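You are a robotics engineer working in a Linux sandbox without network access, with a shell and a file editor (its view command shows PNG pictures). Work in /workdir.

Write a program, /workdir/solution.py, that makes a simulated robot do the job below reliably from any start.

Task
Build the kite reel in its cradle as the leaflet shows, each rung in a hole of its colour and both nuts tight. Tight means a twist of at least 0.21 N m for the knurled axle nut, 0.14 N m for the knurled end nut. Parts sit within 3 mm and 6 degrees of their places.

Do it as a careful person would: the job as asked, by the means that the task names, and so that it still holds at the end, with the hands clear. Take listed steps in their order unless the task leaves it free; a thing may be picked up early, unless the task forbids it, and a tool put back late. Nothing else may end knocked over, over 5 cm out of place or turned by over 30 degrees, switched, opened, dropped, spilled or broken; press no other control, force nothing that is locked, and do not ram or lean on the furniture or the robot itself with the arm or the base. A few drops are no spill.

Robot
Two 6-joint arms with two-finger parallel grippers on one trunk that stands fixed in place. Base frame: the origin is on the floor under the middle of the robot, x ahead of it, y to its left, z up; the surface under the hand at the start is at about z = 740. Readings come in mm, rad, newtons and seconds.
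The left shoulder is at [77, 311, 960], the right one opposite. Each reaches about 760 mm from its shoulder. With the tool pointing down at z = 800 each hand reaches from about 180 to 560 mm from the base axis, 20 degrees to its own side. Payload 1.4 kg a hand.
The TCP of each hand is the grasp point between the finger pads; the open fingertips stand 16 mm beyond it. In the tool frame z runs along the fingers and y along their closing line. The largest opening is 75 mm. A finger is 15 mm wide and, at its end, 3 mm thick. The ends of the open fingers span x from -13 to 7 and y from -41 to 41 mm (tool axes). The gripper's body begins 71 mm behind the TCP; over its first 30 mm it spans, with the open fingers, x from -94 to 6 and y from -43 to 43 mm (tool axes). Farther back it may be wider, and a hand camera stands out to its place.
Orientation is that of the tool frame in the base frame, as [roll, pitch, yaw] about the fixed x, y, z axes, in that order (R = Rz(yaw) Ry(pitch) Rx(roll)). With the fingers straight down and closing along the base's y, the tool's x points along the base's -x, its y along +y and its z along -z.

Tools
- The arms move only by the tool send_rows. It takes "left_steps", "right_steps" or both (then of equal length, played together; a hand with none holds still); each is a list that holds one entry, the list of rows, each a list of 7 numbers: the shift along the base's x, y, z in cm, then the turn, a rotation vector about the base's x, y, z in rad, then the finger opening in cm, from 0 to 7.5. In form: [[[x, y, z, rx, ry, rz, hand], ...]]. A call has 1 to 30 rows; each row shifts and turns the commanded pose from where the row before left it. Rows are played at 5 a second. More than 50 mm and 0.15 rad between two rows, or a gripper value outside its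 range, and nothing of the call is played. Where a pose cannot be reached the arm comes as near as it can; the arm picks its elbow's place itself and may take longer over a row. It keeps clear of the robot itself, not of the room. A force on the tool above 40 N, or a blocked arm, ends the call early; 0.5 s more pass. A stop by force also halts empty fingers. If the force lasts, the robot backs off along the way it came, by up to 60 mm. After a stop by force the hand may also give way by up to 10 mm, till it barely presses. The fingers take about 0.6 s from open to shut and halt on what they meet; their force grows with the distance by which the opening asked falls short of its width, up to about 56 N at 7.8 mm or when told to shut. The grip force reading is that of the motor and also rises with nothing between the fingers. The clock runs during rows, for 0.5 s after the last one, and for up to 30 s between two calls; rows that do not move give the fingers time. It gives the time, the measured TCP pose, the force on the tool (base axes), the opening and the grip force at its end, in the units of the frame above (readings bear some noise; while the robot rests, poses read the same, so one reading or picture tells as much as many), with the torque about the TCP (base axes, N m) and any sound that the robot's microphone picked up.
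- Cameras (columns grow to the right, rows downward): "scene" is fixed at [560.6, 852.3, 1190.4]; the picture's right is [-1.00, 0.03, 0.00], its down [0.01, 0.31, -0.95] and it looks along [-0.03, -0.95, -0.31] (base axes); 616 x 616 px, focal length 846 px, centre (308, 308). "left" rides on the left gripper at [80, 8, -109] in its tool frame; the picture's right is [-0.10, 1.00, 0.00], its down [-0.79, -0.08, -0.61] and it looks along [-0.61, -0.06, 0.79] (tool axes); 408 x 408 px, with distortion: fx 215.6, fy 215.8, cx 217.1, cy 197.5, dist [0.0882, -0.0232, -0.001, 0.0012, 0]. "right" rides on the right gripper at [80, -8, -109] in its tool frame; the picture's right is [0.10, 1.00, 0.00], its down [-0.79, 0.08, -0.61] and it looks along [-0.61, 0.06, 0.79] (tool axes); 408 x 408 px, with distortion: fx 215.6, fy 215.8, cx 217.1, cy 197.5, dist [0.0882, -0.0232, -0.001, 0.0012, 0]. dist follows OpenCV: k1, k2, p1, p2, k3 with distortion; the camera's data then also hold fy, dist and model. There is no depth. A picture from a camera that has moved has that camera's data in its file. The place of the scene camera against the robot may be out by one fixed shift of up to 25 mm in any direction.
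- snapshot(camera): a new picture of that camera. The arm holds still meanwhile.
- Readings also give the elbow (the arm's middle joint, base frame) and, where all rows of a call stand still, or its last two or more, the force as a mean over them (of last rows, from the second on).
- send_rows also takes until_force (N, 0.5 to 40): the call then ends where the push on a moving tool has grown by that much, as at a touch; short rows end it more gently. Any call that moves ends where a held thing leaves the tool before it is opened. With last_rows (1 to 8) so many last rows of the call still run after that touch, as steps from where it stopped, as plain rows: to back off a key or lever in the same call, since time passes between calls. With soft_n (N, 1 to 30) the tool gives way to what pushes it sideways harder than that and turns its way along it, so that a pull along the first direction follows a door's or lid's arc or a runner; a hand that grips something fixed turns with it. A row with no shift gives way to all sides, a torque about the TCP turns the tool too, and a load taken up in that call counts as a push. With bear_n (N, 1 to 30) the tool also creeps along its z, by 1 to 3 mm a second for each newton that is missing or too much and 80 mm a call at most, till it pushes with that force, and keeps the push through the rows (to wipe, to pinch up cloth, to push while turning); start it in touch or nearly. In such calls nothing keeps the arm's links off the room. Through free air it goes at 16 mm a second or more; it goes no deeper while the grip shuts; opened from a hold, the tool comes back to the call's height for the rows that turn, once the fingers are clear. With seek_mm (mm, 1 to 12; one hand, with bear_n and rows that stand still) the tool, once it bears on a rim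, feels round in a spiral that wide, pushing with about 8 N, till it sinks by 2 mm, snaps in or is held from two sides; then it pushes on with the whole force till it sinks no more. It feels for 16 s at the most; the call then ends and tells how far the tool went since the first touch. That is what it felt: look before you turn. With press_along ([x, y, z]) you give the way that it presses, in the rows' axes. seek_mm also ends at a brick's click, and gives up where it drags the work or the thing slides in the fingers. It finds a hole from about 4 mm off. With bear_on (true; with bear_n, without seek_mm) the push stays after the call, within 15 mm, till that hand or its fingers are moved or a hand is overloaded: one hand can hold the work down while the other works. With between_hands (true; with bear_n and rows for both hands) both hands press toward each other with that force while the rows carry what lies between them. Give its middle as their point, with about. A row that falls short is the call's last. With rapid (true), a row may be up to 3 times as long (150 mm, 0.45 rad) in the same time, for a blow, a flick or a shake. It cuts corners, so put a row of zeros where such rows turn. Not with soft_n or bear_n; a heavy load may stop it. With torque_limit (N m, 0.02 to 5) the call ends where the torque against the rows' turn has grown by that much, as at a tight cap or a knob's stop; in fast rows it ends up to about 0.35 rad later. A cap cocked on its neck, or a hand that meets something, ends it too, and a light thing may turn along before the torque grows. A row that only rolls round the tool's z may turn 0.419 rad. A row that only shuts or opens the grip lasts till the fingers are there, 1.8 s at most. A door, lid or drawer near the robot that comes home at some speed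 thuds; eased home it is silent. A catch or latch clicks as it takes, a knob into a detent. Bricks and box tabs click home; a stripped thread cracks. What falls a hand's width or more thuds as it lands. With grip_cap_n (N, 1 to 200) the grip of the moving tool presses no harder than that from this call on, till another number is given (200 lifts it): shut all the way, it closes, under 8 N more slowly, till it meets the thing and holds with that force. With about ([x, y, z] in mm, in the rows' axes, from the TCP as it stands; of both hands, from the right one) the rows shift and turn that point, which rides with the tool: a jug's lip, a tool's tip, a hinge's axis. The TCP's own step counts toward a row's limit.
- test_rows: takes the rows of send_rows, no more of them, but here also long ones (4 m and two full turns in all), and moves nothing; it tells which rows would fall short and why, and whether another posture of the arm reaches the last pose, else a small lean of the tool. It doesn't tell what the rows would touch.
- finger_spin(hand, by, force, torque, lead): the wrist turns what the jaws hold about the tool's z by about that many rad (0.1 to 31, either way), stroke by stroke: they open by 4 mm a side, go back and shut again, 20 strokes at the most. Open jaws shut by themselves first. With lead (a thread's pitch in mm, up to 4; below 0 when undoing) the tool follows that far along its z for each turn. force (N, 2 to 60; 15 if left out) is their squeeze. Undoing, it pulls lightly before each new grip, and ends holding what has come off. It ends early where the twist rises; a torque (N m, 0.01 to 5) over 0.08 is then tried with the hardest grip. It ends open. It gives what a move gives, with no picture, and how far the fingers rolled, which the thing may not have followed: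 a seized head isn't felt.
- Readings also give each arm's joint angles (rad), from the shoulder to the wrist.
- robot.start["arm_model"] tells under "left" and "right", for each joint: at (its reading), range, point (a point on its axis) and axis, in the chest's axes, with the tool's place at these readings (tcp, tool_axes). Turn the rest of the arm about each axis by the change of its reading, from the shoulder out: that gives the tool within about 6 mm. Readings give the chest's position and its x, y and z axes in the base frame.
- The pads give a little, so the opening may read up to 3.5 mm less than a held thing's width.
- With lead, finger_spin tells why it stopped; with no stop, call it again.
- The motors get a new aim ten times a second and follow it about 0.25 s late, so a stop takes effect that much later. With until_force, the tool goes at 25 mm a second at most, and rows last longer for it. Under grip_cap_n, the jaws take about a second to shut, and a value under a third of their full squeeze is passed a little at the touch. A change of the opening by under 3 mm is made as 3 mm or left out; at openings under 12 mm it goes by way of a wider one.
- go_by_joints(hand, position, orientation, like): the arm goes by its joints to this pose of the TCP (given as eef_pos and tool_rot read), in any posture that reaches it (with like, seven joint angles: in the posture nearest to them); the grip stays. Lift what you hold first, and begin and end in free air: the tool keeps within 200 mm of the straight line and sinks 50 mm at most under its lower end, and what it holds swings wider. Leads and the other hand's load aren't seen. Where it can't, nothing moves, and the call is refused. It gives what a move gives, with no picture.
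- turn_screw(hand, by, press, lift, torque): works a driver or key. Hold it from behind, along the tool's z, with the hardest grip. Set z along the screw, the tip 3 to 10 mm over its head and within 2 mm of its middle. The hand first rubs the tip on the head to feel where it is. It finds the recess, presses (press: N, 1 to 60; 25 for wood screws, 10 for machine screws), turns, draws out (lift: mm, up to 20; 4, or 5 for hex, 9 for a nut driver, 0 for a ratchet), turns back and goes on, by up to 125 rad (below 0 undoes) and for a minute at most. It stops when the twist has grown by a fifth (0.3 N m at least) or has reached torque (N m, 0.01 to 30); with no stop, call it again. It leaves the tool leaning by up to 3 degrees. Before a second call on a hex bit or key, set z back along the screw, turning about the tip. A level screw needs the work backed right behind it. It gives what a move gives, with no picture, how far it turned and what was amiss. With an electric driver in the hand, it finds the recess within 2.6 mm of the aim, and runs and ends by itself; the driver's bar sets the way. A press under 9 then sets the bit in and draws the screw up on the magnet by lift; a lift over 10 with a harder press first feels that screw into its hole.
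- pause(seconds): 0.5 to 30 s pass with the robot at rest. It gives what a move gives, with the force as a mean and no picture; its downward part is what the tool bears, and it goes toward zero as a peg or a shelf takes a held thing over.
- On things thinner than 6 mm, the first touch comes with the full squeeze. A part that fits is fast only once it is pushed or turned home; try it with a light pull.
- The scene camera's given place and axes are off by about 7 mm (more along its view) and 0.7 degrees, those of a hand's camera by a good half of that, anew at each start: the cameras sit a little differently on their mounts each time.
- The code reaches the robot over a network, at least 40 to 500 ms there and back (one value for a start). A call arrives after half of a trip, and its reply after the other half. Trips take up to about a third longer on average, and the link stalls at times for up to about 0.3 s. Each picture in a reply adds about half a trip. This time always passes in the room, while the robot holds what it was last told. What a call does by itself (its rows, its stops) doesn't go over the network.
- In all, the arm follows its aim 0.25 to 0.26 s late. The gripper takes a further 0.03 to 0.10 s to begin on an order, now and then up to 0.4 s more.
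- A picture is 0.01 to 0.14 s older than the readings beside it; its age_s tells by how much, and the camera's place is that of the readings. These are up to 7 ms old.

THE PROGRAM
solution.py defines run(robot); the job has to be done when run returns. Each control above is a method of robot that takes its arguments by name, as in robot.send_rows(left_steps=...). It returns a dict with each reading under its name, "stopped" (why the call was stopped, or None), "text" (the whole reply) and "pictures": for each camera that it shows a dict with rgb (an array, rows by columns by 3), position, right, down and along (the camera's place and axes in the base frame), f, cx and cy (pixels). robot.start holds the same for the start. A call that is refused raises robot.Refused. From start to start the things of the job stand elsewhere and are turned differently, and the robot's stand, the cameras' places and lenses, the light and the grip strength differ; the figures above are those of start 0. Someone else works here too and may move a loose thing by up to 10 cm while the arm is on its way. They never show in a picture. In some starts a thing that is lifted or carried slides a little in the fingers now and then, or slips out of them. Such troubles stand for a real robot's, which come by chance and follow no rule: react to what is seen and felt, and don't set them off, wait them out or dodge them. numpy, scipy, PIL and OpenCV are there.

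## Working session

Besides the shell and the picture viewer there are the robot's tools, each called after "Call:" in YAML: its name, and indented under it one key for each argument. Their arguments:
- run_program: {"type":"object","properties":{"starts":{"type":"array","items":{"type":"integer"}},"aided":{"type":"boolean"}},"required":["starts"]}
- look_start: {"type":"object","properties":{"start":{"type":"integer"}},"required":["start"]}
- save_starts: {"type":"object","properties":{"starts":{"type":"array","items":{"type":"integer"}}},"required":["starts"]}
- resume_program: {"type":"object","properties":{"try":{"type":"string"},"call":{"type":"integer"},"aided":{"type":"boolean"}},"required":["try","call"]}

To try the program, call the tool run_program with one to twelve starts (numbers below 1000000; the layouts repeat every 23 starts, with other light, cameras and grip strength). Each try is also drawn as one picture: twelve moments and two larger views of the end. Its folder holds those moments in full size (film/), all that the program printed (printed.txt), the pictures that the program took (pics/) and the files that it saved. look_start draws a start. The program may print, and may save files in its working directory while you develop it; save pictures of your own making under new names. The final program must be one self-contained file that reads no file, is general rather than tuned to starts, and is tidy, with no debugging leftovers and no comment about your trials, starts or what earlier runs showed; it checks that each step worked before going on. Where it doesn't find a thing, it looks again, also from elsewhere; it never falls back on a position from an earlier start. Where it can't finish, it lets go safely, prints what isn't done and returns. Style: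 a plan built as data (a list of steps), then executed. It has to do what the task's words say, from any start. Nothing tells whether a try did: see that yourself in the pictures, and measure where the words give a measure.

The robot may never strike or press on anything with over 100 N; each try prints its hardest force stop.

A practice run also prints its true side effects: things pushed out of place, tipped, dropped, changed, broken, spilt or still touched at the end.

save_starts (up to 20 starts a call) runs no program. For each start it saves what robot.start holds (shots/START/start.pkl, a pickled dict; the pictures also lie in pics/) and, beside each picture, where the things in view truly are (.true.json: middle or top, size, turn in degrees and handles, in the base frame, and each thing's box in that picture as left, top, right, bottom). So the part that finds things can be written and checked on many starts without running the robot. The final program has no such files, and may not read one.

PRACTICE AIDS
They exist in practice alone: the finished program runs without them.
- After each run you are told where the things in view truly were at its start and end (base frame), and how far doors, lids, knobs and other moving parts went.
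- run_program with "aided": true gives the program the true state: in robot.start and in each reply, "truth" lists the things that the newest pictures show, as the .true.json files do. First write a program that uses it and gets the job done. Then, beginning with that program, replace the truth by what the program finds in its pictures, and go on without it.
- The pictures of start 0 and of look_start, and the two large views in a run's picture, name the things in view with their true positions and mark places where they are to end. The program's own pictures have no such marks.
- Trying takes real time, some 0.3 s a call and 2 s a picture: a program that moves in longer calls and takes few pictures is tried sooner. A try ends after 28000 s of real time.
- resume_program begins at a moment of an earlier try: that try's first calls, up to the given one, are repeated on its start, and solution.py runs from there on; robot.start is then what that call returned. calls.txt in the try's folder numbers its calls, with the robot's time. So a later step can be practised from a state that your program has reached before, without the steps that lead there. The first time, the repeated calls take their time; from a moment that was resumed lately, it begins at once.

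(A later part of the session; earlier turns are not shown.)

```bash
cd /workdir && cat src/40_find* src/50_arm*
```

```text
# ----------------------------------------------------------------------------
# Finding parts
# ----------------------------------------------------------------------------
def lowest(kind, pose):
    """How far a part reaches below its middle."""
    return kind.height / 2 * abs(pose[2, 2]) + kind.drums[0].radius * np.sin(tilt_of(pose))


def patches(view, kind, level):
    """For each patch of the kind's paint and size: where it lies on that level, and the way it stretches."""
    painted, light = view.paint(kind.paint) > 0.5, view.colour[..., 1] / view.model.wood[1]
    masks = [cv2.morphologyEx(mask.astype(np.uint8), cv2.MORPH_OPEN, np.ones((3, 3), np.uint8))
             for mask in [painted] + [painted & (light > floor) for floor in (0.75, 1.0) if kind is HUB]]
    body, found = kind.drums[0], []
    sizes = np.array([np.pi * body.radius**2, 2 * body.radius * (body.high - body.low)])
    for contour in (c for mask in masks for c in cv2.findContours(mask, cv2.RETR_LIST, cv2.CHAIN_APPROX_NONE)[0]):
        if 8 < len(contour) < 700:
            rim = view.on_level(contour[:, 0].astype(float), level)[:, :2]
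            m = cv2.moments(cv2.convexHull(rim.astype(np.float32)))
            spot = np.array([m["m10"], m["m01"], level * m["m00"]]) / max(m["m00"], 1e-6)
            steep = -unit(spot - place(view.camera))[2]
            if steep > 0.25 and 0.3 * sizes.min() < m["m00"] * steep < 1.6 * sizes.sum():
                found.append((*spot, 0.5 * np.arctan2(2 * m["mu11"], m["mu20"] - m["mu02"])))
    return found


def guesses(kind, views, level, wanted):
    """Spots at which views show a patch, the best attested first, each with the way the patch stretches."""
    found = [(*patch, k) for k, view in enumerate(views) for patch in patches(view, kind, level) if wanted(np.array(patch[:3]))]
    found = np.array(found).reshape(-1, 5)
    near = norm(found[:, None, :2] - found[:, :2], axis=-1) < 6 + 0.1 * kind.height + 0.2 * kind.drums[0].radius
    onlookers = 3 + sum(view.shows(found[:, :3]) & (unit(place(view.camera) - found[:, :3])[:, 2] > 0.4) for view in views)
    while near.any():
        votes = np.array([len(set(found[row, 4])) for row in near])
        group = near[(votes * (votes > 1) / onlookers).argmax()].copy()
        if votes.max() < 2:
            return
        yield found[group, :3].mean(0), np.angle(np.exp(2j * found[group, 3]).sum()) / 2
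        near[group], near[:, group] = False, False


def best_views(views, kind, pose, screens, count):
    """Near views that show most of a part, taken from places well apart."""
    points = carry(pose, kind.skin[::max(1, len(kind.skin) // 24)])
    rays = np.array([place(pose) - place(view.camera) for view in views])
    merit = np.array([view.shows(points, screens).mean() ** 2 for view in views]) * (1 - 2 * unit(rays)[:, 2]) / norm(rays, axis=1)
    chosen = []
    while len(chosen) < count and merit.max() > 3e-4:
        chosen.append(views[merit.argmax()])
        merit *= np.clip(norm(unit(rays) - unit(rays[merit.argmax()]), axis=1) / 0.4, 0, 1) ** 0.5
    return chosen


def agreement(subject):
    """The share of a fitted outline that found an edge, each view counting by the root of its points."""
    weight = np.sqrt(subject.support[:, 0])
    return weight @ subject.support[:, 1] / (weight.sum() + 1.5)


def turned_to_holes(pose, views):
    """The top cheek's pose, spun so that its holes lie on the darkest spots."""
    spins = pose @ turn(Z, rad(np.arange(0, 45, 1.5)))
    holes = carry(spins, HOLES - [0, 0, 2])
    light = sum(lookup(view.colour, view.project(holes)).sum((1, 2)) for view in views)
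    return spins[light.argmin()]


def examine(kind, poses, views, screens):
    """Fits a part from each of the poses; returns the best agreement and the part, or 0 and None."""
    views = best_views(views, kind, poses[0], screens, 4)
    best = (0.0, None)
    for pose in poses if views else ():
        subject = Subject(kind.drums, pose, leeway(4, 3, 8 if kind.height < 20 else 4), screens)
        fit_poses(views, [subject], anchored=False)
        if kind is CHEEK:
            subject = Subject(kind.drums, turned_to_holes(subject.pose, views), leeway(2, 2, 2, 2), screens, (0,))
            fit_poses(views, [subject], anchored=False)
        best = max(best, (agreement(subject), Part(kind, subject.pose)), key=lambda entry: entry[0])
        if best[0] < 0.25 and tilt_of(pose) < 0.1:
            break
    return best


def bed_of(part):
    """The nearest of the levels that such a part usually stands on."""
    levels = BENCH + np.array(part.kind.rests)
    return levels[np.abs(levels + part.kind.height / 2 - part.pose[2, 3]).argmin()]


def bedded(part):
    """The part, put exactly upright on its bed if it is nearly so, or exactly on its side with its x downward."""
    x, y, z = place(part.pose)
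    upright, flat = bed_of(part) + part.kind.height / 2, BENCH + part.kind.radius
    if tilt_of(part.pose) < rad(9) and abs(z - upright) < 4 + part.kind.height / 20:
        part.pose = shift(x, y, upright) @ turn(Z, yaw_of(part.pose))
    elif on_its_side(part.pose):
        slope = tilt_of(part.pose) if abs(part.pose[2, 2]) > 0.1 else np.pi / 2
        part.pose = shift(x, y, z if z > flat + 4 else flat) @ turn(Z, np.arctan2(part.pose[1, 2], part.pose[0, 2])) @ turn(Y, slope)
    return part


def stances(kind):
    """For each way a part may lie: the level of its middle and its turns for a patch that stretches along x."""
    leans = [shift(0, 0, 4) @ turn(Z, a) @ turn(Y, rad(28)) for a in rad(np.arange(0, 360, 60)) if kind in (AXLE_NUT, END_NUT)]
    for rest in kind.rests:
        yield BENCH + rest + kind.height / 2, [np.eye(4)] + leans
    if kind.height > 0.45 * kind.width and kind is not CHEEK:
        headings = (0, 90) if kind.reversible else (0, 90, 180, 270)
        yield BENCH + kind.radius, [turn(Z, a) @ turn(Y, np.pi / 2) for a in rad(headings)]


def apart(a, b):
    """Whether two parts can both be there."""
    return norm(place(a.pose) - place(b.pose)) > 0.8 * (a.kind.radius + b.kind.radius) * (1 - 0.5 * tilt_of(a.pose) / np.pi)


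def find(kind, count, views, wanted, screens, known):
    """Up to that many parts of a kind that the views agree on, the surest first. Known poses are tried before others."""
    found, sure = [], 0.45 if kind.height > 60 or kind is CHEEK else 0.62
    least = sure if kind in (STEEL, NYLON) else 0.7 * sure
    tries = ([shift(spot) @ turn(Z, stretch) @ pose for pose in turns] for level, turns in stances(kind)
             for spot, stretch in islice(guesses(kind, views, level, wanted), 3 * count + 6))
    for poses in chain(([pose] for pose in known), tries):
        score, part = examine(kind, poses, views, screens)
        if score > least and wanted(place(part.pose)) and part.pose[2, 3] - lowest(kind, part.pose) > BENCH - 5:
            rivals = [entry for entry in found if not apart(part, entry[1])]
            if all(score > other for other, _ in rivals):
                found = sorted([entry for entry in found if entry not in rivals] + [(score, part)], key=lambda entry: -entry[0])
        if sum(score > sure for score, _ in found) >= count:
            break
    return [bedded(part) for _, part in found[:count]]


# ----------------------------------------------------------------------------
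# The bench from above
# ----------------------------------------------------------------------------
CELL = 4.0
GRID = shift(*np.meshgrid(np.arange(200, 950, CELL), np.arange(-520, 760, CELL), indexing="ij"), BENCH + 8)[..., :3, 3]
CRADLE_HALF = 89.0
WORK_RADIUS = 480.0


def cell_of(spot):
    return tuple(np.clip(np.round((spot - GRID[0, 0])[:2] / CELL).astype(int), 0, np.array(GRID.shape[:2]) - 1))


def blot(radius):
    return cv2.getStructuringElement(cv2.MORPH_ELLIPSE, (2 * int(radius / CELL) + 1,) * 2)


class BenchMap:
    """Where the boards lie and where the bench is bare. Boards far from the reel belong to another job."""

    def __init__(self, views, disc):
        total = np.zeros(GRID.shape[:2] + (5,))
        for view in views:
            seen = view.shows(GRID.reshape(-1, 3)).reshape(GRID.shape[:2])
            rays = place(view.camera) - GRID[seen]
            layers = np.dstack([view.colour / view.model.wood, view.paint("board")]).astype(np.float32)
            values = np.c_[lookup(layers, view.project(GRID[seen])), np.ones(len(rays))]
            total[seen] += values * (rays[:, 2] ** 3 / norm(rays, axis=1) ** 5)[:, None]
        mean = total[..., :4] / np.maximum(total[..., 4:], 1e-12)
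        local = carry(inverse(disc), GRID)[..., :2]
        cradle = np.abs(local).max(-1) < CRADLE_HALF
        mask = ((mean[..., 3] > 0.22) & (np.abs(local).max(-1) > CRADLE_HALF + 6)).astype(np.uint8)
        self.ours, self.theirs = np.zeros((2,) + cradle.shape, np.uint8)
        contours, nesting = cv2.findContours(mask, cv2.RETR_CCOMP, cv2.CHAIN_APPROX_NONE)
        cv2.fillPoly(mask, [c for c, inner in zip(contours, nesting[0, :, 3] >= 0) if inner and cv2.contourArea(c) * CELL**2 < 3500], 1)
        mask = cv2.morphologyEx(mask, cv2.MORPH_OPEN, np.ones((5, 5), np.uint8))
        for contour in cv2.findContours(mask, cv2.RETR_EXTERNAL, cv2.CHAIN_APPROX_NONE)[0]:
            column, row = contour[:, 0].mean(0).astype(int)
            box, hull = cv2.minAreaRect(contour), cv2.convexHull(contour)
            outline = cv2.boxPoints(box).round().astype(np.int32) if np.prod(box[1]) < 1.25 * cv2.contourArea(hull) else hull
            if min(box[1]) * CELL > 32:
                cv2.fillPoly(self.ours if norm(local[row, column]) < 400 else self.theirs, [outline], 1)
        self.cradle, self.reel = cradle, place(disc)
        shade = np.log(mean[..., :3] + 0.06)
        shade -= np.median(shade[(norm(local, axis=-1) < 250) & ~cradle & (self.ours == 0)], axis=0)
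        self.bare = (np.abs(shade[..., 1]) < 0.45) & (np.abs(shade - shade[..., 1:2]).max(-1) < 0.14)

    def note_under(self, parts):
        """The bench is bare under loose parts and their shadows."""
        for part in parts:
            self.bare |= norm((GRID - place(part.pose))[..., :2], axis=-1) < part.kind.radius + 12 + 0.15 * part.kind.height

    def room(self, parts):
        """For each cell of the grid, how far the bare bench round the cradle reaches from it."""
        _, areas = cv2.connectedComponents((self.bare & ~self.cradle & (self.ours + self.theirs == 0)).astype(np.uint8))
        beside = areas[cv2.dilate(self.cradle.astype(np.uint8), blot(40)) > 0]
        room = CELL * cv2.distanceTransform(np.isin(areas, beside[beside > 0]).astype(np.uint8), cv2.DIST_L2, 5)
        for part in parts:
            extent = max(part.kind.radius, part.kind.height / 2 * np.sin(tilt_of(part.pose)))
            room = np.minimum(room, norm((GRID - place(part.pose))[..., :2], axis=-1) - extent)
        return room

    def wanted(self, spot):
        """Whether a part of this job can lie there."""
        return 60 < norm((spot - self.reel)[:2]) < WORK_RADIUS and not self.theirs[cell_of(spot)]

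    def bears(self, spot):
        """Whether a thin part at that height has the bench or a board under it."""
        return spot[2] < BENCH + 7 or self.ours[cell_of(spot)] or self.cradle[cell_of(spot)]

    def points(self, parts):
        """Obstacles: our boards with room for pegs and sockets except round flat or lying parts, and what stands on the others."""
        def dots(mask, every):
            inner = cv2.erode(mask, blot(4)) > 0
            inner[::every, ::every] = False
            return GRID[(mask > 0) & ~inner]

        boards = dots(self.ours, 2)
        tops = boards + [0, 0, 17]
        for part in parts:
            near = norm((boards - place(part.pose))[:, :2], axis=-1) < part.kind.radius + 31
            if part.kind.height < 20:
                tops[near] = boards[near]
            elif on_its_side(part.pose):
                tops[near, 2] = np.clip(part.pose[2, 3] - part.kind.radius - 3, boards[near, 2], tops[near, 2])
        others = dots(self.theirs, 4)[::2]
        behind = others[others[:, 0] > self.reel[0]]
        return np.vstack([boards, tops, dots(self.cradle.astype(np.uint8), 3) + [0, 0, 5],
                          *(others + [0, 0, z] for z in range(0, 100, 18)), *(behind[::2] + [0, 0, z] for z in range(115, 420, 30))])


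# ----------------------------------------------------------------------------
# Moving an arm
# ----------------------------------------------------------------------------
class Trouble(Exception):
    """A step did not go as it should."""


class Lost(Trouble):
    """A part is not where it was taken to be."""


class Unhandy(Trouble):
    """A part lies a little otherwise than was thought, so that the chosen grip won't do."""


class Stopped(Trouble):
    """The robot ended a move early."""


LINK_RADIUS = 42.0
ROOMY = 30.0
NOWHERE = np.empty((0, 6))
RANDOM = np.random.default_rng(0)


def line(first, last, step):
    """Poses along the straight way between two, the first left out."""
    swing = rotation_between(first, last)
    count = int(np.ceil(max(norm(place(last) - place(first)), 200 * norm(swing), 1e-6) / step))
    share = np.arange(1, count + 1)[:, None] / count
    poses = shift(place(first) + share * (place(last) - place(first)))
    poses[:, :3, :3] = Rotation.from_rotvec(share * swing).as_matrix() @ first[:3, :3]
    return poses


class Arm:
    """One arm, in true coordinates. What it carries is its load, at the pose grasp in the tool frame."""

    def __init__(self, robot, hand):
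        self.robot, self.hand, self.model = robot, hand, ArmModel(hand)
        self.load, self.grasp = None, None
        self.slack = np.zeros(6)
        self.note(robot.start)
        self.sync()
        self.opening = min(self.gap, 75.0)
        self.model.read_mount = inverse(self.read) @ camera_pose(robot.start["pictures"][hand])
        self.model.set(self.model.errors)

    def note(self, reply):
        self.read = shift(reply[self.hand + "_eef_pos"])
        self.read[:3, :3] = Rotation.from_euler("xyz", reply[self.hand + "_tool_rot"]).as_matrix()
        self.gap, self.squeeze = reply[self.hand + "_finger_gap"], reply[self.hand + "_finger_force"]
        self.moment = np.array(reply[self.hand + "_moment"], float)

    @property
    def q(self):
        return self.model.true_joints(self.read) + self.slack

    @property
    def tool(self):
        return self.model.tool(self.q)

    @property
    def aimed(self):
        return self.model.tool(self.aim)

    def sync(self):
        """Takes the aim to be where the tool is; only right while it presses on nothing."""
        self.aim, self.read_aim = self.q, self.read

    def bearing(self, points):
        away = np.asarray(points)[..., :2] - place(self.model.base)[:2]
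        return np.arctan2(away[..., 1], away[..., 0])

    def posture(self, swing, reach, height, tilt):
        """Joint angles with the tool in line with the arm, from the arm's base."""
        return joints(turn(Z, swing) @ shift(reach, 0, height) @ leaning(0, tilt))[0]

    def solids(self, gap=None):
        carried = self.load.solids(self.grasp) if self.load else []
        return hand_solids(self.hand, self.gap if gap is None else gap) + carried

    def bones(self, q):
        """Shoulder, elbow, forearm end and wrist."""
        frames = [self.model.base @ frame for frame in links(q)[:3]]
        return np.stack([0 * place(frames[0]) + place(self.model.base)] + [place(frame) for frame in frames], -2)

    def points(self, q=None):
        """The arm as an obstacle to the other one."""
        q = self.q if q is None else q
        bones = self.bones(q)
        spine = np.vstack([np.linspace(a, b, 8) for a, b in zip(bones, bones[1:])])
        skin = (spine[:, None] + LINK_RADIUS * np.r_[np.eye(3), -np.eye(3)]).reshape(-1, 3)
        corners = [(solid.corners[:, None] + solid.corners).reshape(-1, 3) / 2 for solid in self.solids()]
        return np.vstack([skin, carry(self.model.tool(q), np.unique(np.vstack(corners).round(-1), axis=0))])

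    def clearance(self, q, cloud, solids=None):
        """For each set of joint angles, the least room between the arm and the cloud or the bench."""
        solids = self.solids() if solids is None else solids
        q = np.atleast_2d(q)
        if not 0 < len(q) <= 200:
            return np.concatenate([[]] + [self.clearance(q[k:k + 200], cloud, solids) for k in range(0, len(q), 200)])
        tool = self.model.tool(q)
        corners = np.vstack([solid.corners for solid in solids])
        world = carry(tool, corners)
        room = np.minimum(world[..., 2].min(-1) - BENCH, ROOMY)
        near = cloud[((cloud > world.min((0, 1)) - ROOMY) & (cloud < world.max((0, 1)) + ROOMY)).all(-1)]
        local = carry(inverse(tool), near)
        pose, point = np.nonzero(((local > corners.min(0) - ROOMY) & (local < corners.max(0) + ROOMY)).all(-1))
        local = local[pose, point]
        for solid in solids:
            np.minimum.at(room, pose, solid.distance(local))
        tall = cloud[cloud[:, 2] > BENCH + 75][::2]
        bones = self.bones(q)
        for a, b in zip(bones.swapaxes(0, 1)[1:], bones.swapaxes(0, 1)[2:]) if len(tall) else ():
            away, along = tall - a[:, None], (b - a)[:, None]
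            share = np.clip((away * along).sum(-1, keepdims=True) / (along**2).sum(-1, keepdims=True), 0, 1)
            room = np.minimum(room, norm(away - share * along, axis=-1).min(-1) - LINK_RADIUS)
        return room

    def play(self, q, openings=None, hold=0, **options):
        """Sends the arm through these joint angles, from where it was last aimed."""
        q = np.reshape(q, (-1, 6))
        motor, swing, slack = q.copy(), self.aim[0], self.aim[0] - self.model.true_joints(self.read_aim)[0]
        for row in motor:
            if abs(row[0] - swing) > 0.3 * SWING_BACKLASH:
                swing, slack = row[0], -SWING_BACKLASH * np.sign(row[0] - swing)
            row[0] -= slack
        reads = [self.read_aim, *self.model.read_tool(motor)]
        rows = []
        for a, b, opening in zip(reads, reads[1:], openings or [self.opening] * len(q)):
            step = np.r_[(place(b) - place(a)) / 10, rotation_between(a, b)]
            count = int(max(norm(step[:3]) / 4.5, norm(step[3:]) / 0.14)) + 1
            self.opening = opening
            rows += [np.r_[step / count, opening / 10].tolist()] * count
        rows += [[0.0] * 6 + [self.opening / 10]] * hold
        swing, before = self.q[0], self.q[0] - self.slack[0]
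        for first in range(0, len(rows), 30):
            reply = self.robot.send_rows(**{self.hand + "_steps": [rows[first:first + 30]]}, **options)
            self.note(reply)
            stopped = reply["stopped"] or ("held back by its reach or by the other arm" if "out of reach" in reply["text"] else "")
            if stopped:
                break
        after = self.q[0] - self.slack[0]
        for angle in [a for a in motor[:, 0] if min(abs(a - before), abs(a - after)) > 2 * SWING_BACKLASH] + [after]:
            swing = np.clip(swing, angle - SWING_BACKLASH, angle + SWING_BACKLASH)
        self.slack = np.r_[swing - after, np.zeros(5)]
        self.aim, self.read_aim = q[-1] if len(q) else self.aim, reads[-1]
        if stopped:
            self.sync()
        if self.load and (self.gap < 0.5 * self.load.kind.width or "left the tool" in stopped):
            kind, self.load = self.load.kind, None
            self.set_fingers(min(kind.width + 12, 75))
            raise Lost(f"the {kind.name} slipped out of the fingers")
        if stopped:
            raise Stopped(f"the {self.hand} arm was {stopped.split(';')[0]}")

    def feel_for_hole(self):
        """Has the robot search round with the load, which bears on a rim, and push it in.

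        Only a stop brings the robot's aim back to the tool, so a search that ends without one is followed by a touch."""
        with suppress(Stopped):
            self.play(NOWHERE, hold=3, bear_n=5, seek_mm=4, press_along=[0, 0, -1])
            for _ in range(2):
                self.sync()
                self.play(self.model.solve(line(self.aimed, drawn(self.aimed, 0, -7.5), 2.5))[0], until_force=0.5)
        self.sync()

    def set_fingers(self, opening, **options):
        if opening != self.opening or options:
            self.opening = float(opening)
            self.play(NOWHERE, hold=1, **options)

    def slide(self, tool, step=12.0, hold=0):
        """A straight move of the aim."""
        q, possible = self.model.solve(line(self.aimed, tool, step), spare=-3.0)
        if not possible[-1]:
            raise Trouble(f"the {self.hand} arm cannot reach that far")
        self.play(q, hold=hold)

    def settle(self, tool, step=12.0, within=1.0, tries=3):
        """A straight move through free air that ends where the tool is measured to be there."""
        for _ in range(tries):
            self.sync()
            self.slide(tool, step, hold=1)
            if norm((place(self.tool) - place(tool)) * [1, 1, 0.7]) < within:
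                break
        self.sync()

    def retreats(self, q):
        """Postures beside, behind and above q, with the tool turned alike."""
        aside = np.vstack([circle(50, count=6), np.outer([0, -120, -230], [1, 0, 0])]) @ turn(Z, q[0])[:3, :3].T
        tools = shift(np.vstack([aside + [0, 0, up] for up in (25, 80, 160, 250)])) @ self.model.tool(q)
        vias, possible = self.model.solve(tools)
        return vias[possible & (place(tools)[:, 2] < BENCH + 380)]

    def between(self, a, b, step):
        """Joint angles from a to b, easing in and out."""
        length = max(norm(place(self.model.tool(a)) - place(self.model.tool(b))), 260 * np.abs(b - a).max())
        share = np.linspace(0, 1, int(1.4 * length / step) + 3)[1:, None]
        return a + (b - a) * share**2 * (3 - 2 * share)

    def route(self, goal, cloud, margin):
        """The shortest chain of postures to the goal that keeps the margin, or None."""
        ends = np.array([self.q, goal])
        vias = np.vstack([self.retreats(q) for q in ends] + [self.posture(q[0], 300, 90, 1.0)[None] for q in ends])
        nodes = np.vstack([ends, vias[self.clearance(vias, cloud) > 0.6 * margin]])
        spots, spare = place(self.model.tool(nodes)), self.clearance(ends, cloud)
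        cost = 80 + norm(spots[:, None] - spots, axis=-1) + 120 * norm(nodes[:, None] - nodes, axis=-1)
        checked = set()
        while True:
            total, before = dijkstra(cost, indices=1, return_predecessors=True)
            if np.isinf(total[0]):
                return None
            way = [0]
            while way[-1] != 1:
                way.append(before[way[-1]])
            fresh = [pair for pair in zip(way, way[1:]) if pair not in checked]
            if not fresh:
                return nodes[way]
            i, j = fresh[0]
            q = self.between(nodes[i], nodes[j], 16)
            gone = norm(place(self.model.tool(q))[:, None] - spots[:2], axis=-1)
            if np.any(self.clearance(q, cloud) < np.minimum(margin, (spare - 1.5 + 0.15 * gone).min(-1))):
                cost[i, j] = cost[j, i] = np.inf
            checked |= {(i, j), (j, i)}

    def back_out(self, cloud):
        """Draws the hand back or up, whichever way leaves it the most room."""
        self.sync()
        ways = [[drawn(self.tool, share * back, share * up) for share in np.linspace(0.2, 1, 5)] for back, up in ((55, 8), (35, 35), (0, 50))]
        q, possible = self.model.solve(np.array(ways), spare=-3.0)
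        if possible.all(1).any():
            self.play(max(q[possible.all(1)], key=lambda way: self.clearance(way, cloud).sum()), hold=1)

    def travel(self, goal, cloud, margin=20.0):
        way = self.route(goal, cloud, margin)
        way = self.route(goal, cloud, margin / 2.5) if way is None else way
        if way is None and self.clearance(self.q, cloud)[0] < margin / 2.5:
            self.back_out(cloud)
            way = self.route(goal, cloud, margin / 2.5)
        if way is None:
            raise Trouble(f"the {self.hand} arm has no clear way")
        self.sync()
        step = 32.0 if self.load else 44.0
        self.play(np.vstack([self.between(a, b, step) for a, b in zip(way, way[1:])]), hold=2)
        self.sync()
        if norm(place(self.tool) - place(self.model.tool(goal))) > 30:
            raise Stopped(f"the {self.hand} arm did not arrive")

    def look(self):
        picture = self.robot.snapshot(camera=self.hand)["pictures"][self.hand]
        return View(picture, self.model, self.hand, self.gap, self.slack)

    def viewpoints(self, points, distance, elevation, azimuth, roll=0.0, count=3000):
        """Joint angles from which the camera sees all the points. Each range is (low, high)."""
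        distance, elevation, azimuth, sway, dip, roll = (
            RANDOM.uniform(*span, count) for span in (distance, elevation, azimuth, (-0.7, 0.7), (0, 0.65), (-roll, roll)))
        ray = np.stack([np.cos(elevation) * np.cos(azimuth), np.cos(elevation) * np.sin(azimuth), -np.sin(elevation)], -1)
        tools = leaning(azimuth + sway, CAMERA_SQUINT + dip - elevation, roll)
        tools[:, :3, 3] = points.mean(0) - distance[:, None] * ray - place(tools @ self.model.mount)
        q, possible = self.model.solve(tools, spare=5.0)
        q, tools = q[possible], tools[possible]
        ahead = carry(inverse(tools @ self.model.mount), points)
        seen = (np.abs(ahead[..., :2]) < 0.72 * ahead[..., 2:]).all(-1)
        for solid in self.solids()[:3] + self.solids()[6:]:
            seen &= ~solid.hides(carry(inverse(tools), points), place(self.model.mount), 4.0)
        return q[seen.all(-1)]
```

```bash
cd /workdir && cat src/60_survey* src/70_grips*
```

```text
# ----------------------------------------------------------------------------
# Getting to know the arms and the bench
# ----------------------------------------------------------------------------
PARKED = (-0.45, 230, 70, 0.3)
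FACING_WALL = (0.0, 400, 150, 1.2)
# Postures to look over the bench from: inward swing, reach, height over the shoulder, tilt.
NEAR_LOOKS = [(0.0, 300, 80, 0.15), (0.25, 370, 80, 0.3), (0.5, 310, 80, 0.3)]
FAR_LOOKS = [(0.55, 480, 60, 0.45), (0.25, 490, 50, 0.42), (0.0, 470, 50, 0.36)]


class Workshop:
    """The two arms and all that is known about the bench."""

    def __init__(self, robot):
        self.arms = [Arm(robot, hand) for hand in ("right", "left")]
        self.disc, self.bench = None, None
        self.views, self.parts, self.unseen, self.tried = [], [], [], []

    def other(self, arm):
        return self.arms[arm is self.arms[0]]

    def nearest(self, spot):
        return min(self.arms, key=lambda arm: norm(spot - place(arm.model.base)))

    def standing(self, without=None):
        return [part for part in self.parts if part is not without and all(part is not arm.load for arm in self.arms)]

    def loose(self, kind):
        return [part for part in self.parts if part.kind is kind and not part.fitted]

    def cloud(self, arm, without=None):
        """Points on all that the arm must not touch, with a wide berth for the other arm's upper part."""
        other = self.other(arm).points()
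        points = [other, other[other[:, 0] < 380] + [0, 45 * SIDE[arm.hand], 0]] + [part.points() for part in self.standing(without)]
        points += [] if self.disc is None else [carry(self.disc, REEL_POINTS)]
        return np.vstack(points + ([self.bench.points(self.parts)] if self.bench else []))

    def screens(self, without=None):
        """The bodies that may hide a thing from a camera."""
        return [solid for part in self.standing(without) for solid in part.solids()] + [DISC.solid.at(self.disc @ shift(0, 0, -7))]

    def strike(self, arm, posture):
        swing, *rest = posture
        q = arm.posture(-SIDE[arm.hand] * swing, *rest)
        if np.abs(q - arm.q).max() > 0.06:
            arm.travel(q, self.cloud(arm))

    def park(self, arm):
        self.strike(arm, PARKED)

    def ring_pixels(self, view):
        """Where the rings lie in a view, numbered as in the other views; None if they don't show."""
        seen = sight_disc(view)
        if seen is None:
            return None
        if self.disc is None:
            self.disc = shift(*place(seen)[:2], DISC_TOP) @ turn(Z, yaw_of(seen))
        quarters = np.round(rotation_between(seen, self.disc)[2] / (np.pi / 2))
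        return view.project(carry(seen @ turn(Z, quarters * np.pi / 2), HOLES))

    def calibrate_arm(self, arm):
        """Finds the arm's errors from its own fingertips and from the rings, coming nearer as they get known."""
        tips, rings = [], []

        def look():
            self.views.append(arm.look())
            pixels = self.ring_pixels(self.views[-1])
            rings.extend([] if pixels is None else [(self.views[-1], pixels)])

        def refit():
            while True:
                self.disc, off = calibrate(arm.model, self.disc, rings, tips, loose=arm is self.arms[0])
                if len(rings) <= 5 or off.max() < 0.4:
                    return
                del rings[off.argmax()]

        for swing in (0.0, 0.4, -0.3):
            self.strike(arm, (swing, *FACING_WALL[1:]))
            for opening in (75, 36):
                arm.set_fingers(opening)
                view = arm.look()
                seen = sight_fingers(view)
                tips += [] if seen is None else [(view, *seen)]
            if len(tips) >= 2:
                break
        arm.set_fingers(0)
        for posture in NEAR_LOOKS + [(swing, 400, 110, 0.55) for swing in (0.3, 0.6, 0.9, 0.0)]:
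            if posture in NEAR_LOOKS or not rings:
                self.strike(arm, posture)
                look()
        if not rings or not tips:
            raise Trouble(f"the {arm.hand} camera does not find the reel or its own fingers")
        for distance, margin in [((270, 340), 30)] * 2 + [((210, 280), 20)] * 3 + [((170, 230), 10)] * 8:
            if len(rings) >= 9 and margin == 10:
                break
            refit()
            bearing = arm.bearing(place(self.disc))
            q = arm.viewpoints(carry(self.disc, 1.2 * HOLES), distance, rad([25, 70]), bearing + rad([-45, 45]), roll=0.5)
            wide = self.cloud(arm) + [0, 0, margin]
            wide = np.vstack([wide + offset for offset in circle(margin, count=4)])
            q = q[:400][(arm.clearance(q[:400], wide) > 25) & (place(arm.model.tool(q[:400]))[:, 2] > BENCH + 125 + margin)]
            if len(q):
                novelty = norm((q[:, None] - [view.q for view, _ in rings]) * [2, 1, 1, 1, 1, 0.7], axis=-1).min(-1)
                arm.travel(q[novelty.argmax()], wide)
                look()
        if len(rings) < 6:
            raise Trouble(f"the {arm.hand} camera sees the reel too poorly")
        refit()
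        wood = carry(self.disc, circle(30))
        arm.model.wood = np.median(np.vstack([lookup(view.colour, view.project(wood)) for view, _ in rings]), axis=0)
        self.look_over(arm, FAR_LOOKS)
        for view in self.views:
            view.locate()

    def look_over(self, arm, postures):
        arm.set_fingers(0)
        for posture in postures:
            self.strike(arm, posture)
            self.views.append(arm.look())
        self.park(arm)

    def peer(self, arm, spot, distance, elevation):
        """A list with a picture of the spot from a new side, or an empty one if the arm finds no free place for that."""
        self.park(self.other(arm))
        cloud, screens = self.cloud(arm), self.screens()
        q = arm.viewpoints(spot + circle(50, count=4), distance, rad(elevation), arm.bearing(spot) + rad([-50, 50]))[:80]
        q = q[(arm.clearance(q, cloud) > 25) & (place(arm.model.tool(q))[:, 2] > BENCH + 130)]
        if not len(q):
            return []
        eyes = place(arm.model.tool(q) @ arm.model.mount)
        earlier = unit(np.array([place(view.camera) for view in self.views] + [spot]) - spot)
        novelty = norm(unit(eyes - spot)[:, None] - earlier, axis=-1).min(1)
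        arm.travel(q[(sum(solid.hides(eyes, spot, 3.0) for solid in screens) - 0.9 * novelty).argmin()], cloud)
        return [arm.look()]

    def look_closer(self, spots):
        """Takes a picture of each spot from above, with the nearer arm."""
        for arm in self.arms:
            for spot in spots:
                if arm is self.nearest(spot):
                    self.views += self.peer(arm, spot, (200, 320), (35, 85))
            self.park(arm)

    def inspect(self, spot):
        """Pictures of a spot on the reel from the side, by both arms."""
        views = []
        for arm in self.arms:
            views += self.peer(arm, spot, (170, 250), (20, 40))
            self.park(arm)
        return views

    def missing(self):
        return [kind for kind, count in KIT.items() if count > sum(part.kind is kind for part in self.parts)]

    def vacant(self, kind, without, spot):
        """Whether a part of that kind can lie on the spot."""
        return self.bench.wanted(spot) and all(apart(Part(kind, shift(spot)), part) for part in self.standing(without))

    def find_parts(self, kinds):
        """Finds the loose parts of these kinds anew in the pictures at hand."""
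        for kind in kinds:
            known, wanted = self.loose(kind), partial(self.vacant, kind, None)
            self.parts = [part for part in self.parts if part not in known]
            count = KIT[kind] - sum(part.kind is kind for part in self.parts)
            self.parts += find(kind, count, self.views, wanted, self.screens(), [part.pose for part in known]) if count else []
        for part in (part for kind in RUNGS.values() if kind in kinds for part in self.loose(kind)):
            score, again = examine(part.kind, [part.pose], self.views, self.screens(part))
            part.pose = bedded(again).pose if score > 0.4 else part.pose
        self.bench.note_under(part for part in self.parts if not part.fitted)

    def take_stock(self):
        """Maps the bench and finds all loose parts, looking from more places while some are missing."""
        self.bench = BenchMap(self.views, self.disc)
        self.find_parts(list(KIT))
        for radius in (200, 300, 130):
            if self.missing():
                spots = carry(self.disc, circle(radius, BENCH - DISC_TOP, 10) @ turn(Z, radius)[:3, :3])
                self.look_closer([spot for spot in spots if self.bench.wanted(spot)])
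                self.find_parts(self.missing())

    def find_again(self, part):
        """Corrects the pose of a part that has just been moved to about there."""
        def wanted(spot):
            return self.vacant(part.kind, part, spot) and (not part.kind.thin or self.bench.bears(spot))

        self.views = []
        self.look_closer([place(part.pose)] * 3)
        found = find(part.kind, 1, self.views, wanted, self.screens(part), [part.pose])
        if not found:
            raise Lost(f"the {part.kind.name} is not where it was left")
        part.pose = found[0].pose
        self.bench.note_under([part])

    def survey_again(self):
        self.views = []
        for arm in self.arms:
            self.look_over(arm, NEAR_LOOKS + FAR_LOOKS)
        self.take_stock()


# ----------------------------------------------------------------------------
# Choosing grips
# ----------------------------------------------------------------------------
LEAST_ROOM = 1.8
HEADINGS = turn(Z, rad(np.arange(0, 360, 5)))
HOVER = (30, 33)
RETREAT = (55, 8)
STROKE_STEP = rad(7.5)


@dataclass
class Seat:
    """Where a part is to rest, the heights over that at which it may catch, and the marks of the reel to steer by."""
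    pose: np.ndarray
    snags: list
    marks: list

    @property
    def rise(self):
        return self.snags[0]


@dataclass
class Choice:
    """A way to take a part: with which arm, the tool's pose in the part's frame, and how wide to open."""
    cost: float
    arm: Arm
    part: Part
    grip: np.ndarray
    opening: float


def grip_pose(kind, tilt, bite, lead):
    tool = leaning(0, rad(tilt))
    return shift(-lead, 0, kind.height / 2 - bite - carry(tool, FINGER.corners)[:, 2].min()) @ tool


def grips(kind, tilts, bites, leads):
    """Grips in the kind's own frame, each with a cost for being less liked, the cheapest first."""
    ranked = [(i + 3 * j + k, grip_pose(kind, tilt, bite, lead))
              for (i, tilt), (j, bite), (k, lead) in product(enumerate(tilts), enumerate(bites), enumerate(leads))]
    return sorted(ranked, key=lambda entry: entry[0])


def lifting_grips(kind, pose):
    """Ranked grips that need only lift a part. One that lies on its side is also taken across its middle or an end."""
    ranked = grips(kind, kind.tilts, kind.bites, kind.leads)
    if not on_its_side(pose):
        return ranked + grips(kind, (35, 20, 5), kind.bites[:2], (4,)) + grips(kind, (72, 77, 82), (10,), (12,))
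    tools = leaning(0, rad([90, 110, 70, 130, 50, 143]))
    too_deep = carry(tools, FINGER.corners)[..., 0].max(-1) - kind.radius + 2.5
    tools = tools @ shift(2, 0, -(too_deep + 2 * tools[:, 0, 0]) / tools[:, 0, 2])
    return ranked + [(k + 3 * abs(end), shift(0, 0, 0.26 * kind.height * end) @ tool) for end in (0, 1, -1) for k, tool in enumerate(tools)]


def release_height(kind, grip):
    """How far above its seat a part is let go, so that the fingers stay clear of what it will rest on."""
    return max(0.0, 0.5 - kind.height / 2 - carry(grip, FINGER.corners)[:, 2].min())


def way_in(tools):
    """The poses that a hand passes to take a part and lift it."""
    return np.stack([drawn(tools, *way) for way in ((0, 0), (0, 6), (12, 16), HOVER, (0, 30))], -3)


def way_down(tools, rise):
    """The poses that a hand passes to lower a part and leave it."""
    heights = np.linspace(0, rise + 10, int(rise / 35) + 3)
    return np.stack([drawn(tools, 0, up) for up in heights] + [drawn(tools, *RETREAT)], -3)


def strain(arm, ways, cloud, opening, with_load=False):
    """For each way through tool poses, how tight, awkward and stretched it is; infinite where the arm can't follow it."""
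    q, possible = arm.model.solve(ways)
    able, cost = possible.all(-1), np.full(len(ways), np.inf)
    solids = arm.solids() if with_load else hand_solids(arm.hand, opening)
    if able.any():
        able[able] = arm.clearance(q[able, 0], cloud, solids) > LEAST_ROOM
    if able.any():
        q = q[able]
        room = arm.clearance(q.reshape(-1, 6), cloud, solids).reshape(q.shape[:2])
        tight = np.where(room > LEAST_ROOM, np.maximum(12 - room, 0) ** 2 / 12, np.inf).mean(1)
        awkward = 2 * (q[..., 4] ** 2).max(1) + 40 * np.maximum(0.15 - arm.model.to_limits(q).min(1), 0)
        cost[able] = tight + awkward + 0.45 / q[..., 2].min(1) ** 2
    return cost


def seating_costs(arm, kind, grip, seat, cloud):
    """The tool's pose on letting go and its strain, for each heading."""
    tools = drawn(seat.pose @ HEADINGS @ grip, 0, release_height(kind, grip))
    return tools, strain(arm, way_down(tools, seat.rise), cloud, kind.width + 12)


def blindness(arm, tools, part, screens):
    """A cost for each tool pose from which other parts hide this one from the hand's camera."""
    eyes = place(np.stack([tools, drawn(tools, *HOVER)]) @ arm.model.mount).reshape(-1, 3)
    near = [solid for solid in screens if solid.distance(place(part.pose)) < 170]
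    hidden = np.any([solid.hides(eyes, place(part.pose), 2.0) for solid in near] + [np.zeros(len(eyes), bool)], 0)
    return 4 * hidden.reshape(2, -1).sum(0)


def repeats(shop, tools):
    """How often grips much like these have been tried before."""
    return sum((norm(place(tools) - place(tried), axis=-1) < 20) & (norm((tools - tried)[..., :3, :3], axis=(-2, -1)) < 0.37)
               for tried in shop.tried)


def choose(shop, parts, seat=None, ranked=None, arms=None):
    """The easiest way to take one of the parts to the seat, or without a seat just to lift it; None if there is none."""
    kind, arms, best, lowest_cost = parts[0].kind, arms or shop.arms, None, np.inf
    if ranked is None:
        ranked = grips(kind, kind.tilts, kind.bites, kind.leads) if seat else lifting_grips(kind, parts[0].pose)
    clouds = {(arm, part): shop.cloud(arm, part) for arm in arms for part in parts}
    screens = {part: shop.screens(part) for part in parts}
    for (rank, grip), arm in product(ranked, arms):
        onward = None if seat else 0.0
        for part in parts:
            lying = on_its_side(part.pose)
            flips = (0, np.pi) if lying and kind.reversible else (0,)
            for (narrow, spare), flip in product(enumerate((18, 10, 6) if lying else (18, 10)), flips):
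                if rank + 2 * narrow + (2 if onward is None else np.min(onward)) > lowest_cost:
                    continue
                options = turn(X, flip) @ HEADINGS @ grip
                cost = rank + 2 * narrow + strain(arm, way_in(part.pose @ options), clouds[arm, part], kind.width + spare)
                if cost.min() >= lowest_cost:
                    continue
                if onward is None:
                    onward = seating_costs(arm, kind, grip, seat, clouds[arm, part])[1]
                    onward = np.tile(onward.reshape(kind.turns, -1).min(0), kind.turns)
                cost += onward + blindness(arm, part.pose @ options, part, screens[part]) + 10 * repeats(shop, part.pose @ options)
                if cost.min() < lowest_cost:
                    lowest_cost = cost.min()
                    best = Choice(lowest_cost, arm, part, options[cost.argmin()], kind.width + spare)
    return best


def handy(shop, kind, seat, pose):
    """Whether a part of that kind could be taken to the seat if it lay at that pose."""
    part, later = Part(kind, pose), copy(shop)
    later.parts = [other for other in shop.parts if other.fitted or other.kind is not kind] + [part]
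    return choose(later, [part], seat) is not None


def choose_strokes(shop, nut, travel):
    """The arm and its poses in the nut's frame for turning it clockwise, from the start of a stroke to its end."""
    best, headings = (np.inf, None, None), turn(Z, STROKE_STEP * np.arange(48))
    for arm, (rank, tilt) in product(shop.arms, enumerate((68, 62, 56))):
        options = headings @ grip_pose(nut.kind, tilt, nut.kind.bites[0] + 1, 4.5)
        tools = nut.pose @ options
        ways = np.stack([tools, drawn(tools, 0, -travel), drawn(tools, *HOVER)], -3)
        cost = strain(arm, ways, shop.cloud(arm, nut), nut.kind.width + 12)
        for count in range(6, 15, 2):
            strokes = (np.arange(len(tools))[:, None] - np.arange(count + 1)) % len(tools)
            total = cost[strokes].max(1) + 0.7 * rank + 90 / count
            if total.min() < best[0]:
                best = (total.min(), arm, options[strokes[total.argmin()]])
    return best[1:]


@dataclass
class Drag:
    """A way to pull a flat part along: the tool's poses and how far the part goes."""
    arm: Arm
    part: Part
    tools: np.ndarray
    pull: np.ndarray


def touching(arm, spot, ahead):
    """Tool poses with the shut fingertips on the spot, or the foot of the load, which must not lean far ahead."""
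    spans = ((-40, 40), (55, 90), (-50, 50)) if arm.load else ((-60, 60), (40, 70), (-105, 105))
    sway, tilt, roll = (rad(RANDOM.uniform(*span, 6000)) for span in spans)
    tools = leaning(arm.bearing(spot) + sway, tilt, roll)
    if not arm.load:
        tips = carry(tools, np.vstack([finger.corners[:6] for finger in hand_solids(arm.hand, 0)[:2]]))
        return shift(spot - tips[np.arange(len(tips)), tips[..., 2].argmin(1)]) @ tools
    held = tools @ arm.grasp
    slope = held[:, :3, 2] / held[:, 2:3, 2]
    sunk = held[:, 2, 3] - carry(held, np.vstack([solid.corners for solid in arm.load.solids(np.eye(4))]))[..., 2].min(1)
    feet = place(held) - slope * (sunk[:, None] - 6) - [0, 0, 6]
    return (shift(spot - feet) @ tools)[(slope @ ahead < 0.47) & (norm(slope, axis=1) < 1.4)]


def pulling(arm, spot, pull, cloud):
    """The easiest tool poses that take the tip from the spot along the pull, or None. The hand may rear up on the way."""
    def cost_of(ways):
        lean = 1 - np.abs((ways[:, 1] @ arm.grasp)[:, 2, 2]) if arm.load else 0
        return strain(arm, ways, cloud, 0, with_load=bool(arm.load)) + 40 * lean

    tools = touching(arm, spot, unit(pull * [1, 1, 0]))
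    cost = cost_of(np.stack([tools, drawn(tools, 0, 20 if arm.load else 8), drawn(tools, *HOVER)], -3))
    tools = tools[np.argsort(cost)[:min(40, np.isfinite(cost).sum())]]
    share, facing = np.linspace(0, 1, 8), turn(Z, arm.bearing(spot))
    swings = facing @ turn(Y, np.outer(rad([0, 10, 20]), share)) @ inverse(facing)
    moves = shift(spot + np.outer(share, pull * [1, 1, 0])) @ swings @ shift(-spot)
    ways = (moves[:, None] @ tools[:, None]).reshape(-1, len(share), 4, 4)
    cost = cost_of(np.concatenate([drawn(ways[:, -1:], 0, pull[2]), ways, drawn(ways[:, -1:], 0, 25)], 1))
    return shift(0, 0, share * pull[2]) @ ways[cost.argmin()] if np.isfinite(cost).any() else None


def pulling_spots(arm, part, ahead):
    """Where a load is put behind a part. Fingertips press behind its middle, so that it tips late at an edge."""
    kind, middle = part.kind, place(part.pose)
    if arm.load:
        return [middle + [0, 0, 4.5 - kind.height / 2] - (kind.radius + arm.load.kind.radius + 6) * ahead]
    return middle + [0, 0, kind.drums[0].high] - kind.radius * np.outer([0.55, 0.3, 0.05], ahead)


def choose_drag(shop, part, arms, will_do):
    """A way to pull a flat part to a bare spot that will do, or None."""
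    kind, middle = part.kind, place(part.pose)
    pulls = GRID[::3, ::3].reshape(-1, 3) + [0, 0, kind.height / 2 - 8] - middle
    spare = shop.bench.room(shop.standing(part))[::3, ::3].ravel() - kind.radius
    usable = (spare > 3) & (norm(pulls, axis=1) > 48) & (norm(pulls, axis=1) < 150)
    pulls, cramped = pulls[usable], np.maximum(25 - spare[usable], 0)
    raised = shop.bench.cradle | (shop.bench.ours > 0) & (bed_of(part) == BENCH)
    in_the_way = np.vstack([other.points() for other in shop.standing(part)] + [GRID[raised]])
    in_the_way = in_the_way[in_the_way[:, 2] < middle[2] + kind.height] - middle
    for arm in sorted(arms, key=lambda arm: norm(middle - place(arm.model.base))):
        cloud, out = shop.cloud(arm, part), norm((middle + pulls - place(arm.model.base))[:, :2], axis=1)
        remote = np.where(out < 710, norm(pulls, axis=1) + 2 * cramped + 3 * np.maximum(out - 650, 0), np.inf)
        while np.isfinite(remote).any():
            pull = pulls[remote.argmin()]
            remote[norm(pulls - pull, axis=1) < 20] = np.inf
            if norm((in_the_way - np.linspace(0.2, 1, 9)[:, None, None] * pull)[..., :2], axis=-1).min() < kind.radius:
                continue
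            ways = (pulling(arm, spot, pull, cloud) for spot in pulling_spots(arm, part, unit(pull * [1, 1, 0])))
            tools = next((tools for tools in ways if tools is not None), None)
            if tools is not None and will_do(shift(middle + pull)):
                return Drag(arm, part, tools, pull)
    return None


def choose_rake(shop, part, will_do):
    """A way for the nearest arm to take a long part by its end and pull a flat one with it, or None."""
    arm = shop.nearest(place(part.pose))
    for tilts, kind in product(((53, 58, 63), (35, 42)), (SLEEVE, *RUNGS.values())):
        choice = shop.loose(kind) and choose(shop, shop.loose(kind), None, grips(kind, tilts, (14, 18), (11, 7)), [arm])
        if choice:
            later, holding = copy(shop), copy(arm)
            holding.load, holding.grasp, holding.gap = choice.part, inverse(choice.grip), kind.width
            later.arms = [holding, shop.other(arm)]
            if choose_drag(later, part, [holding], will_do):
                return choice
    return None
```

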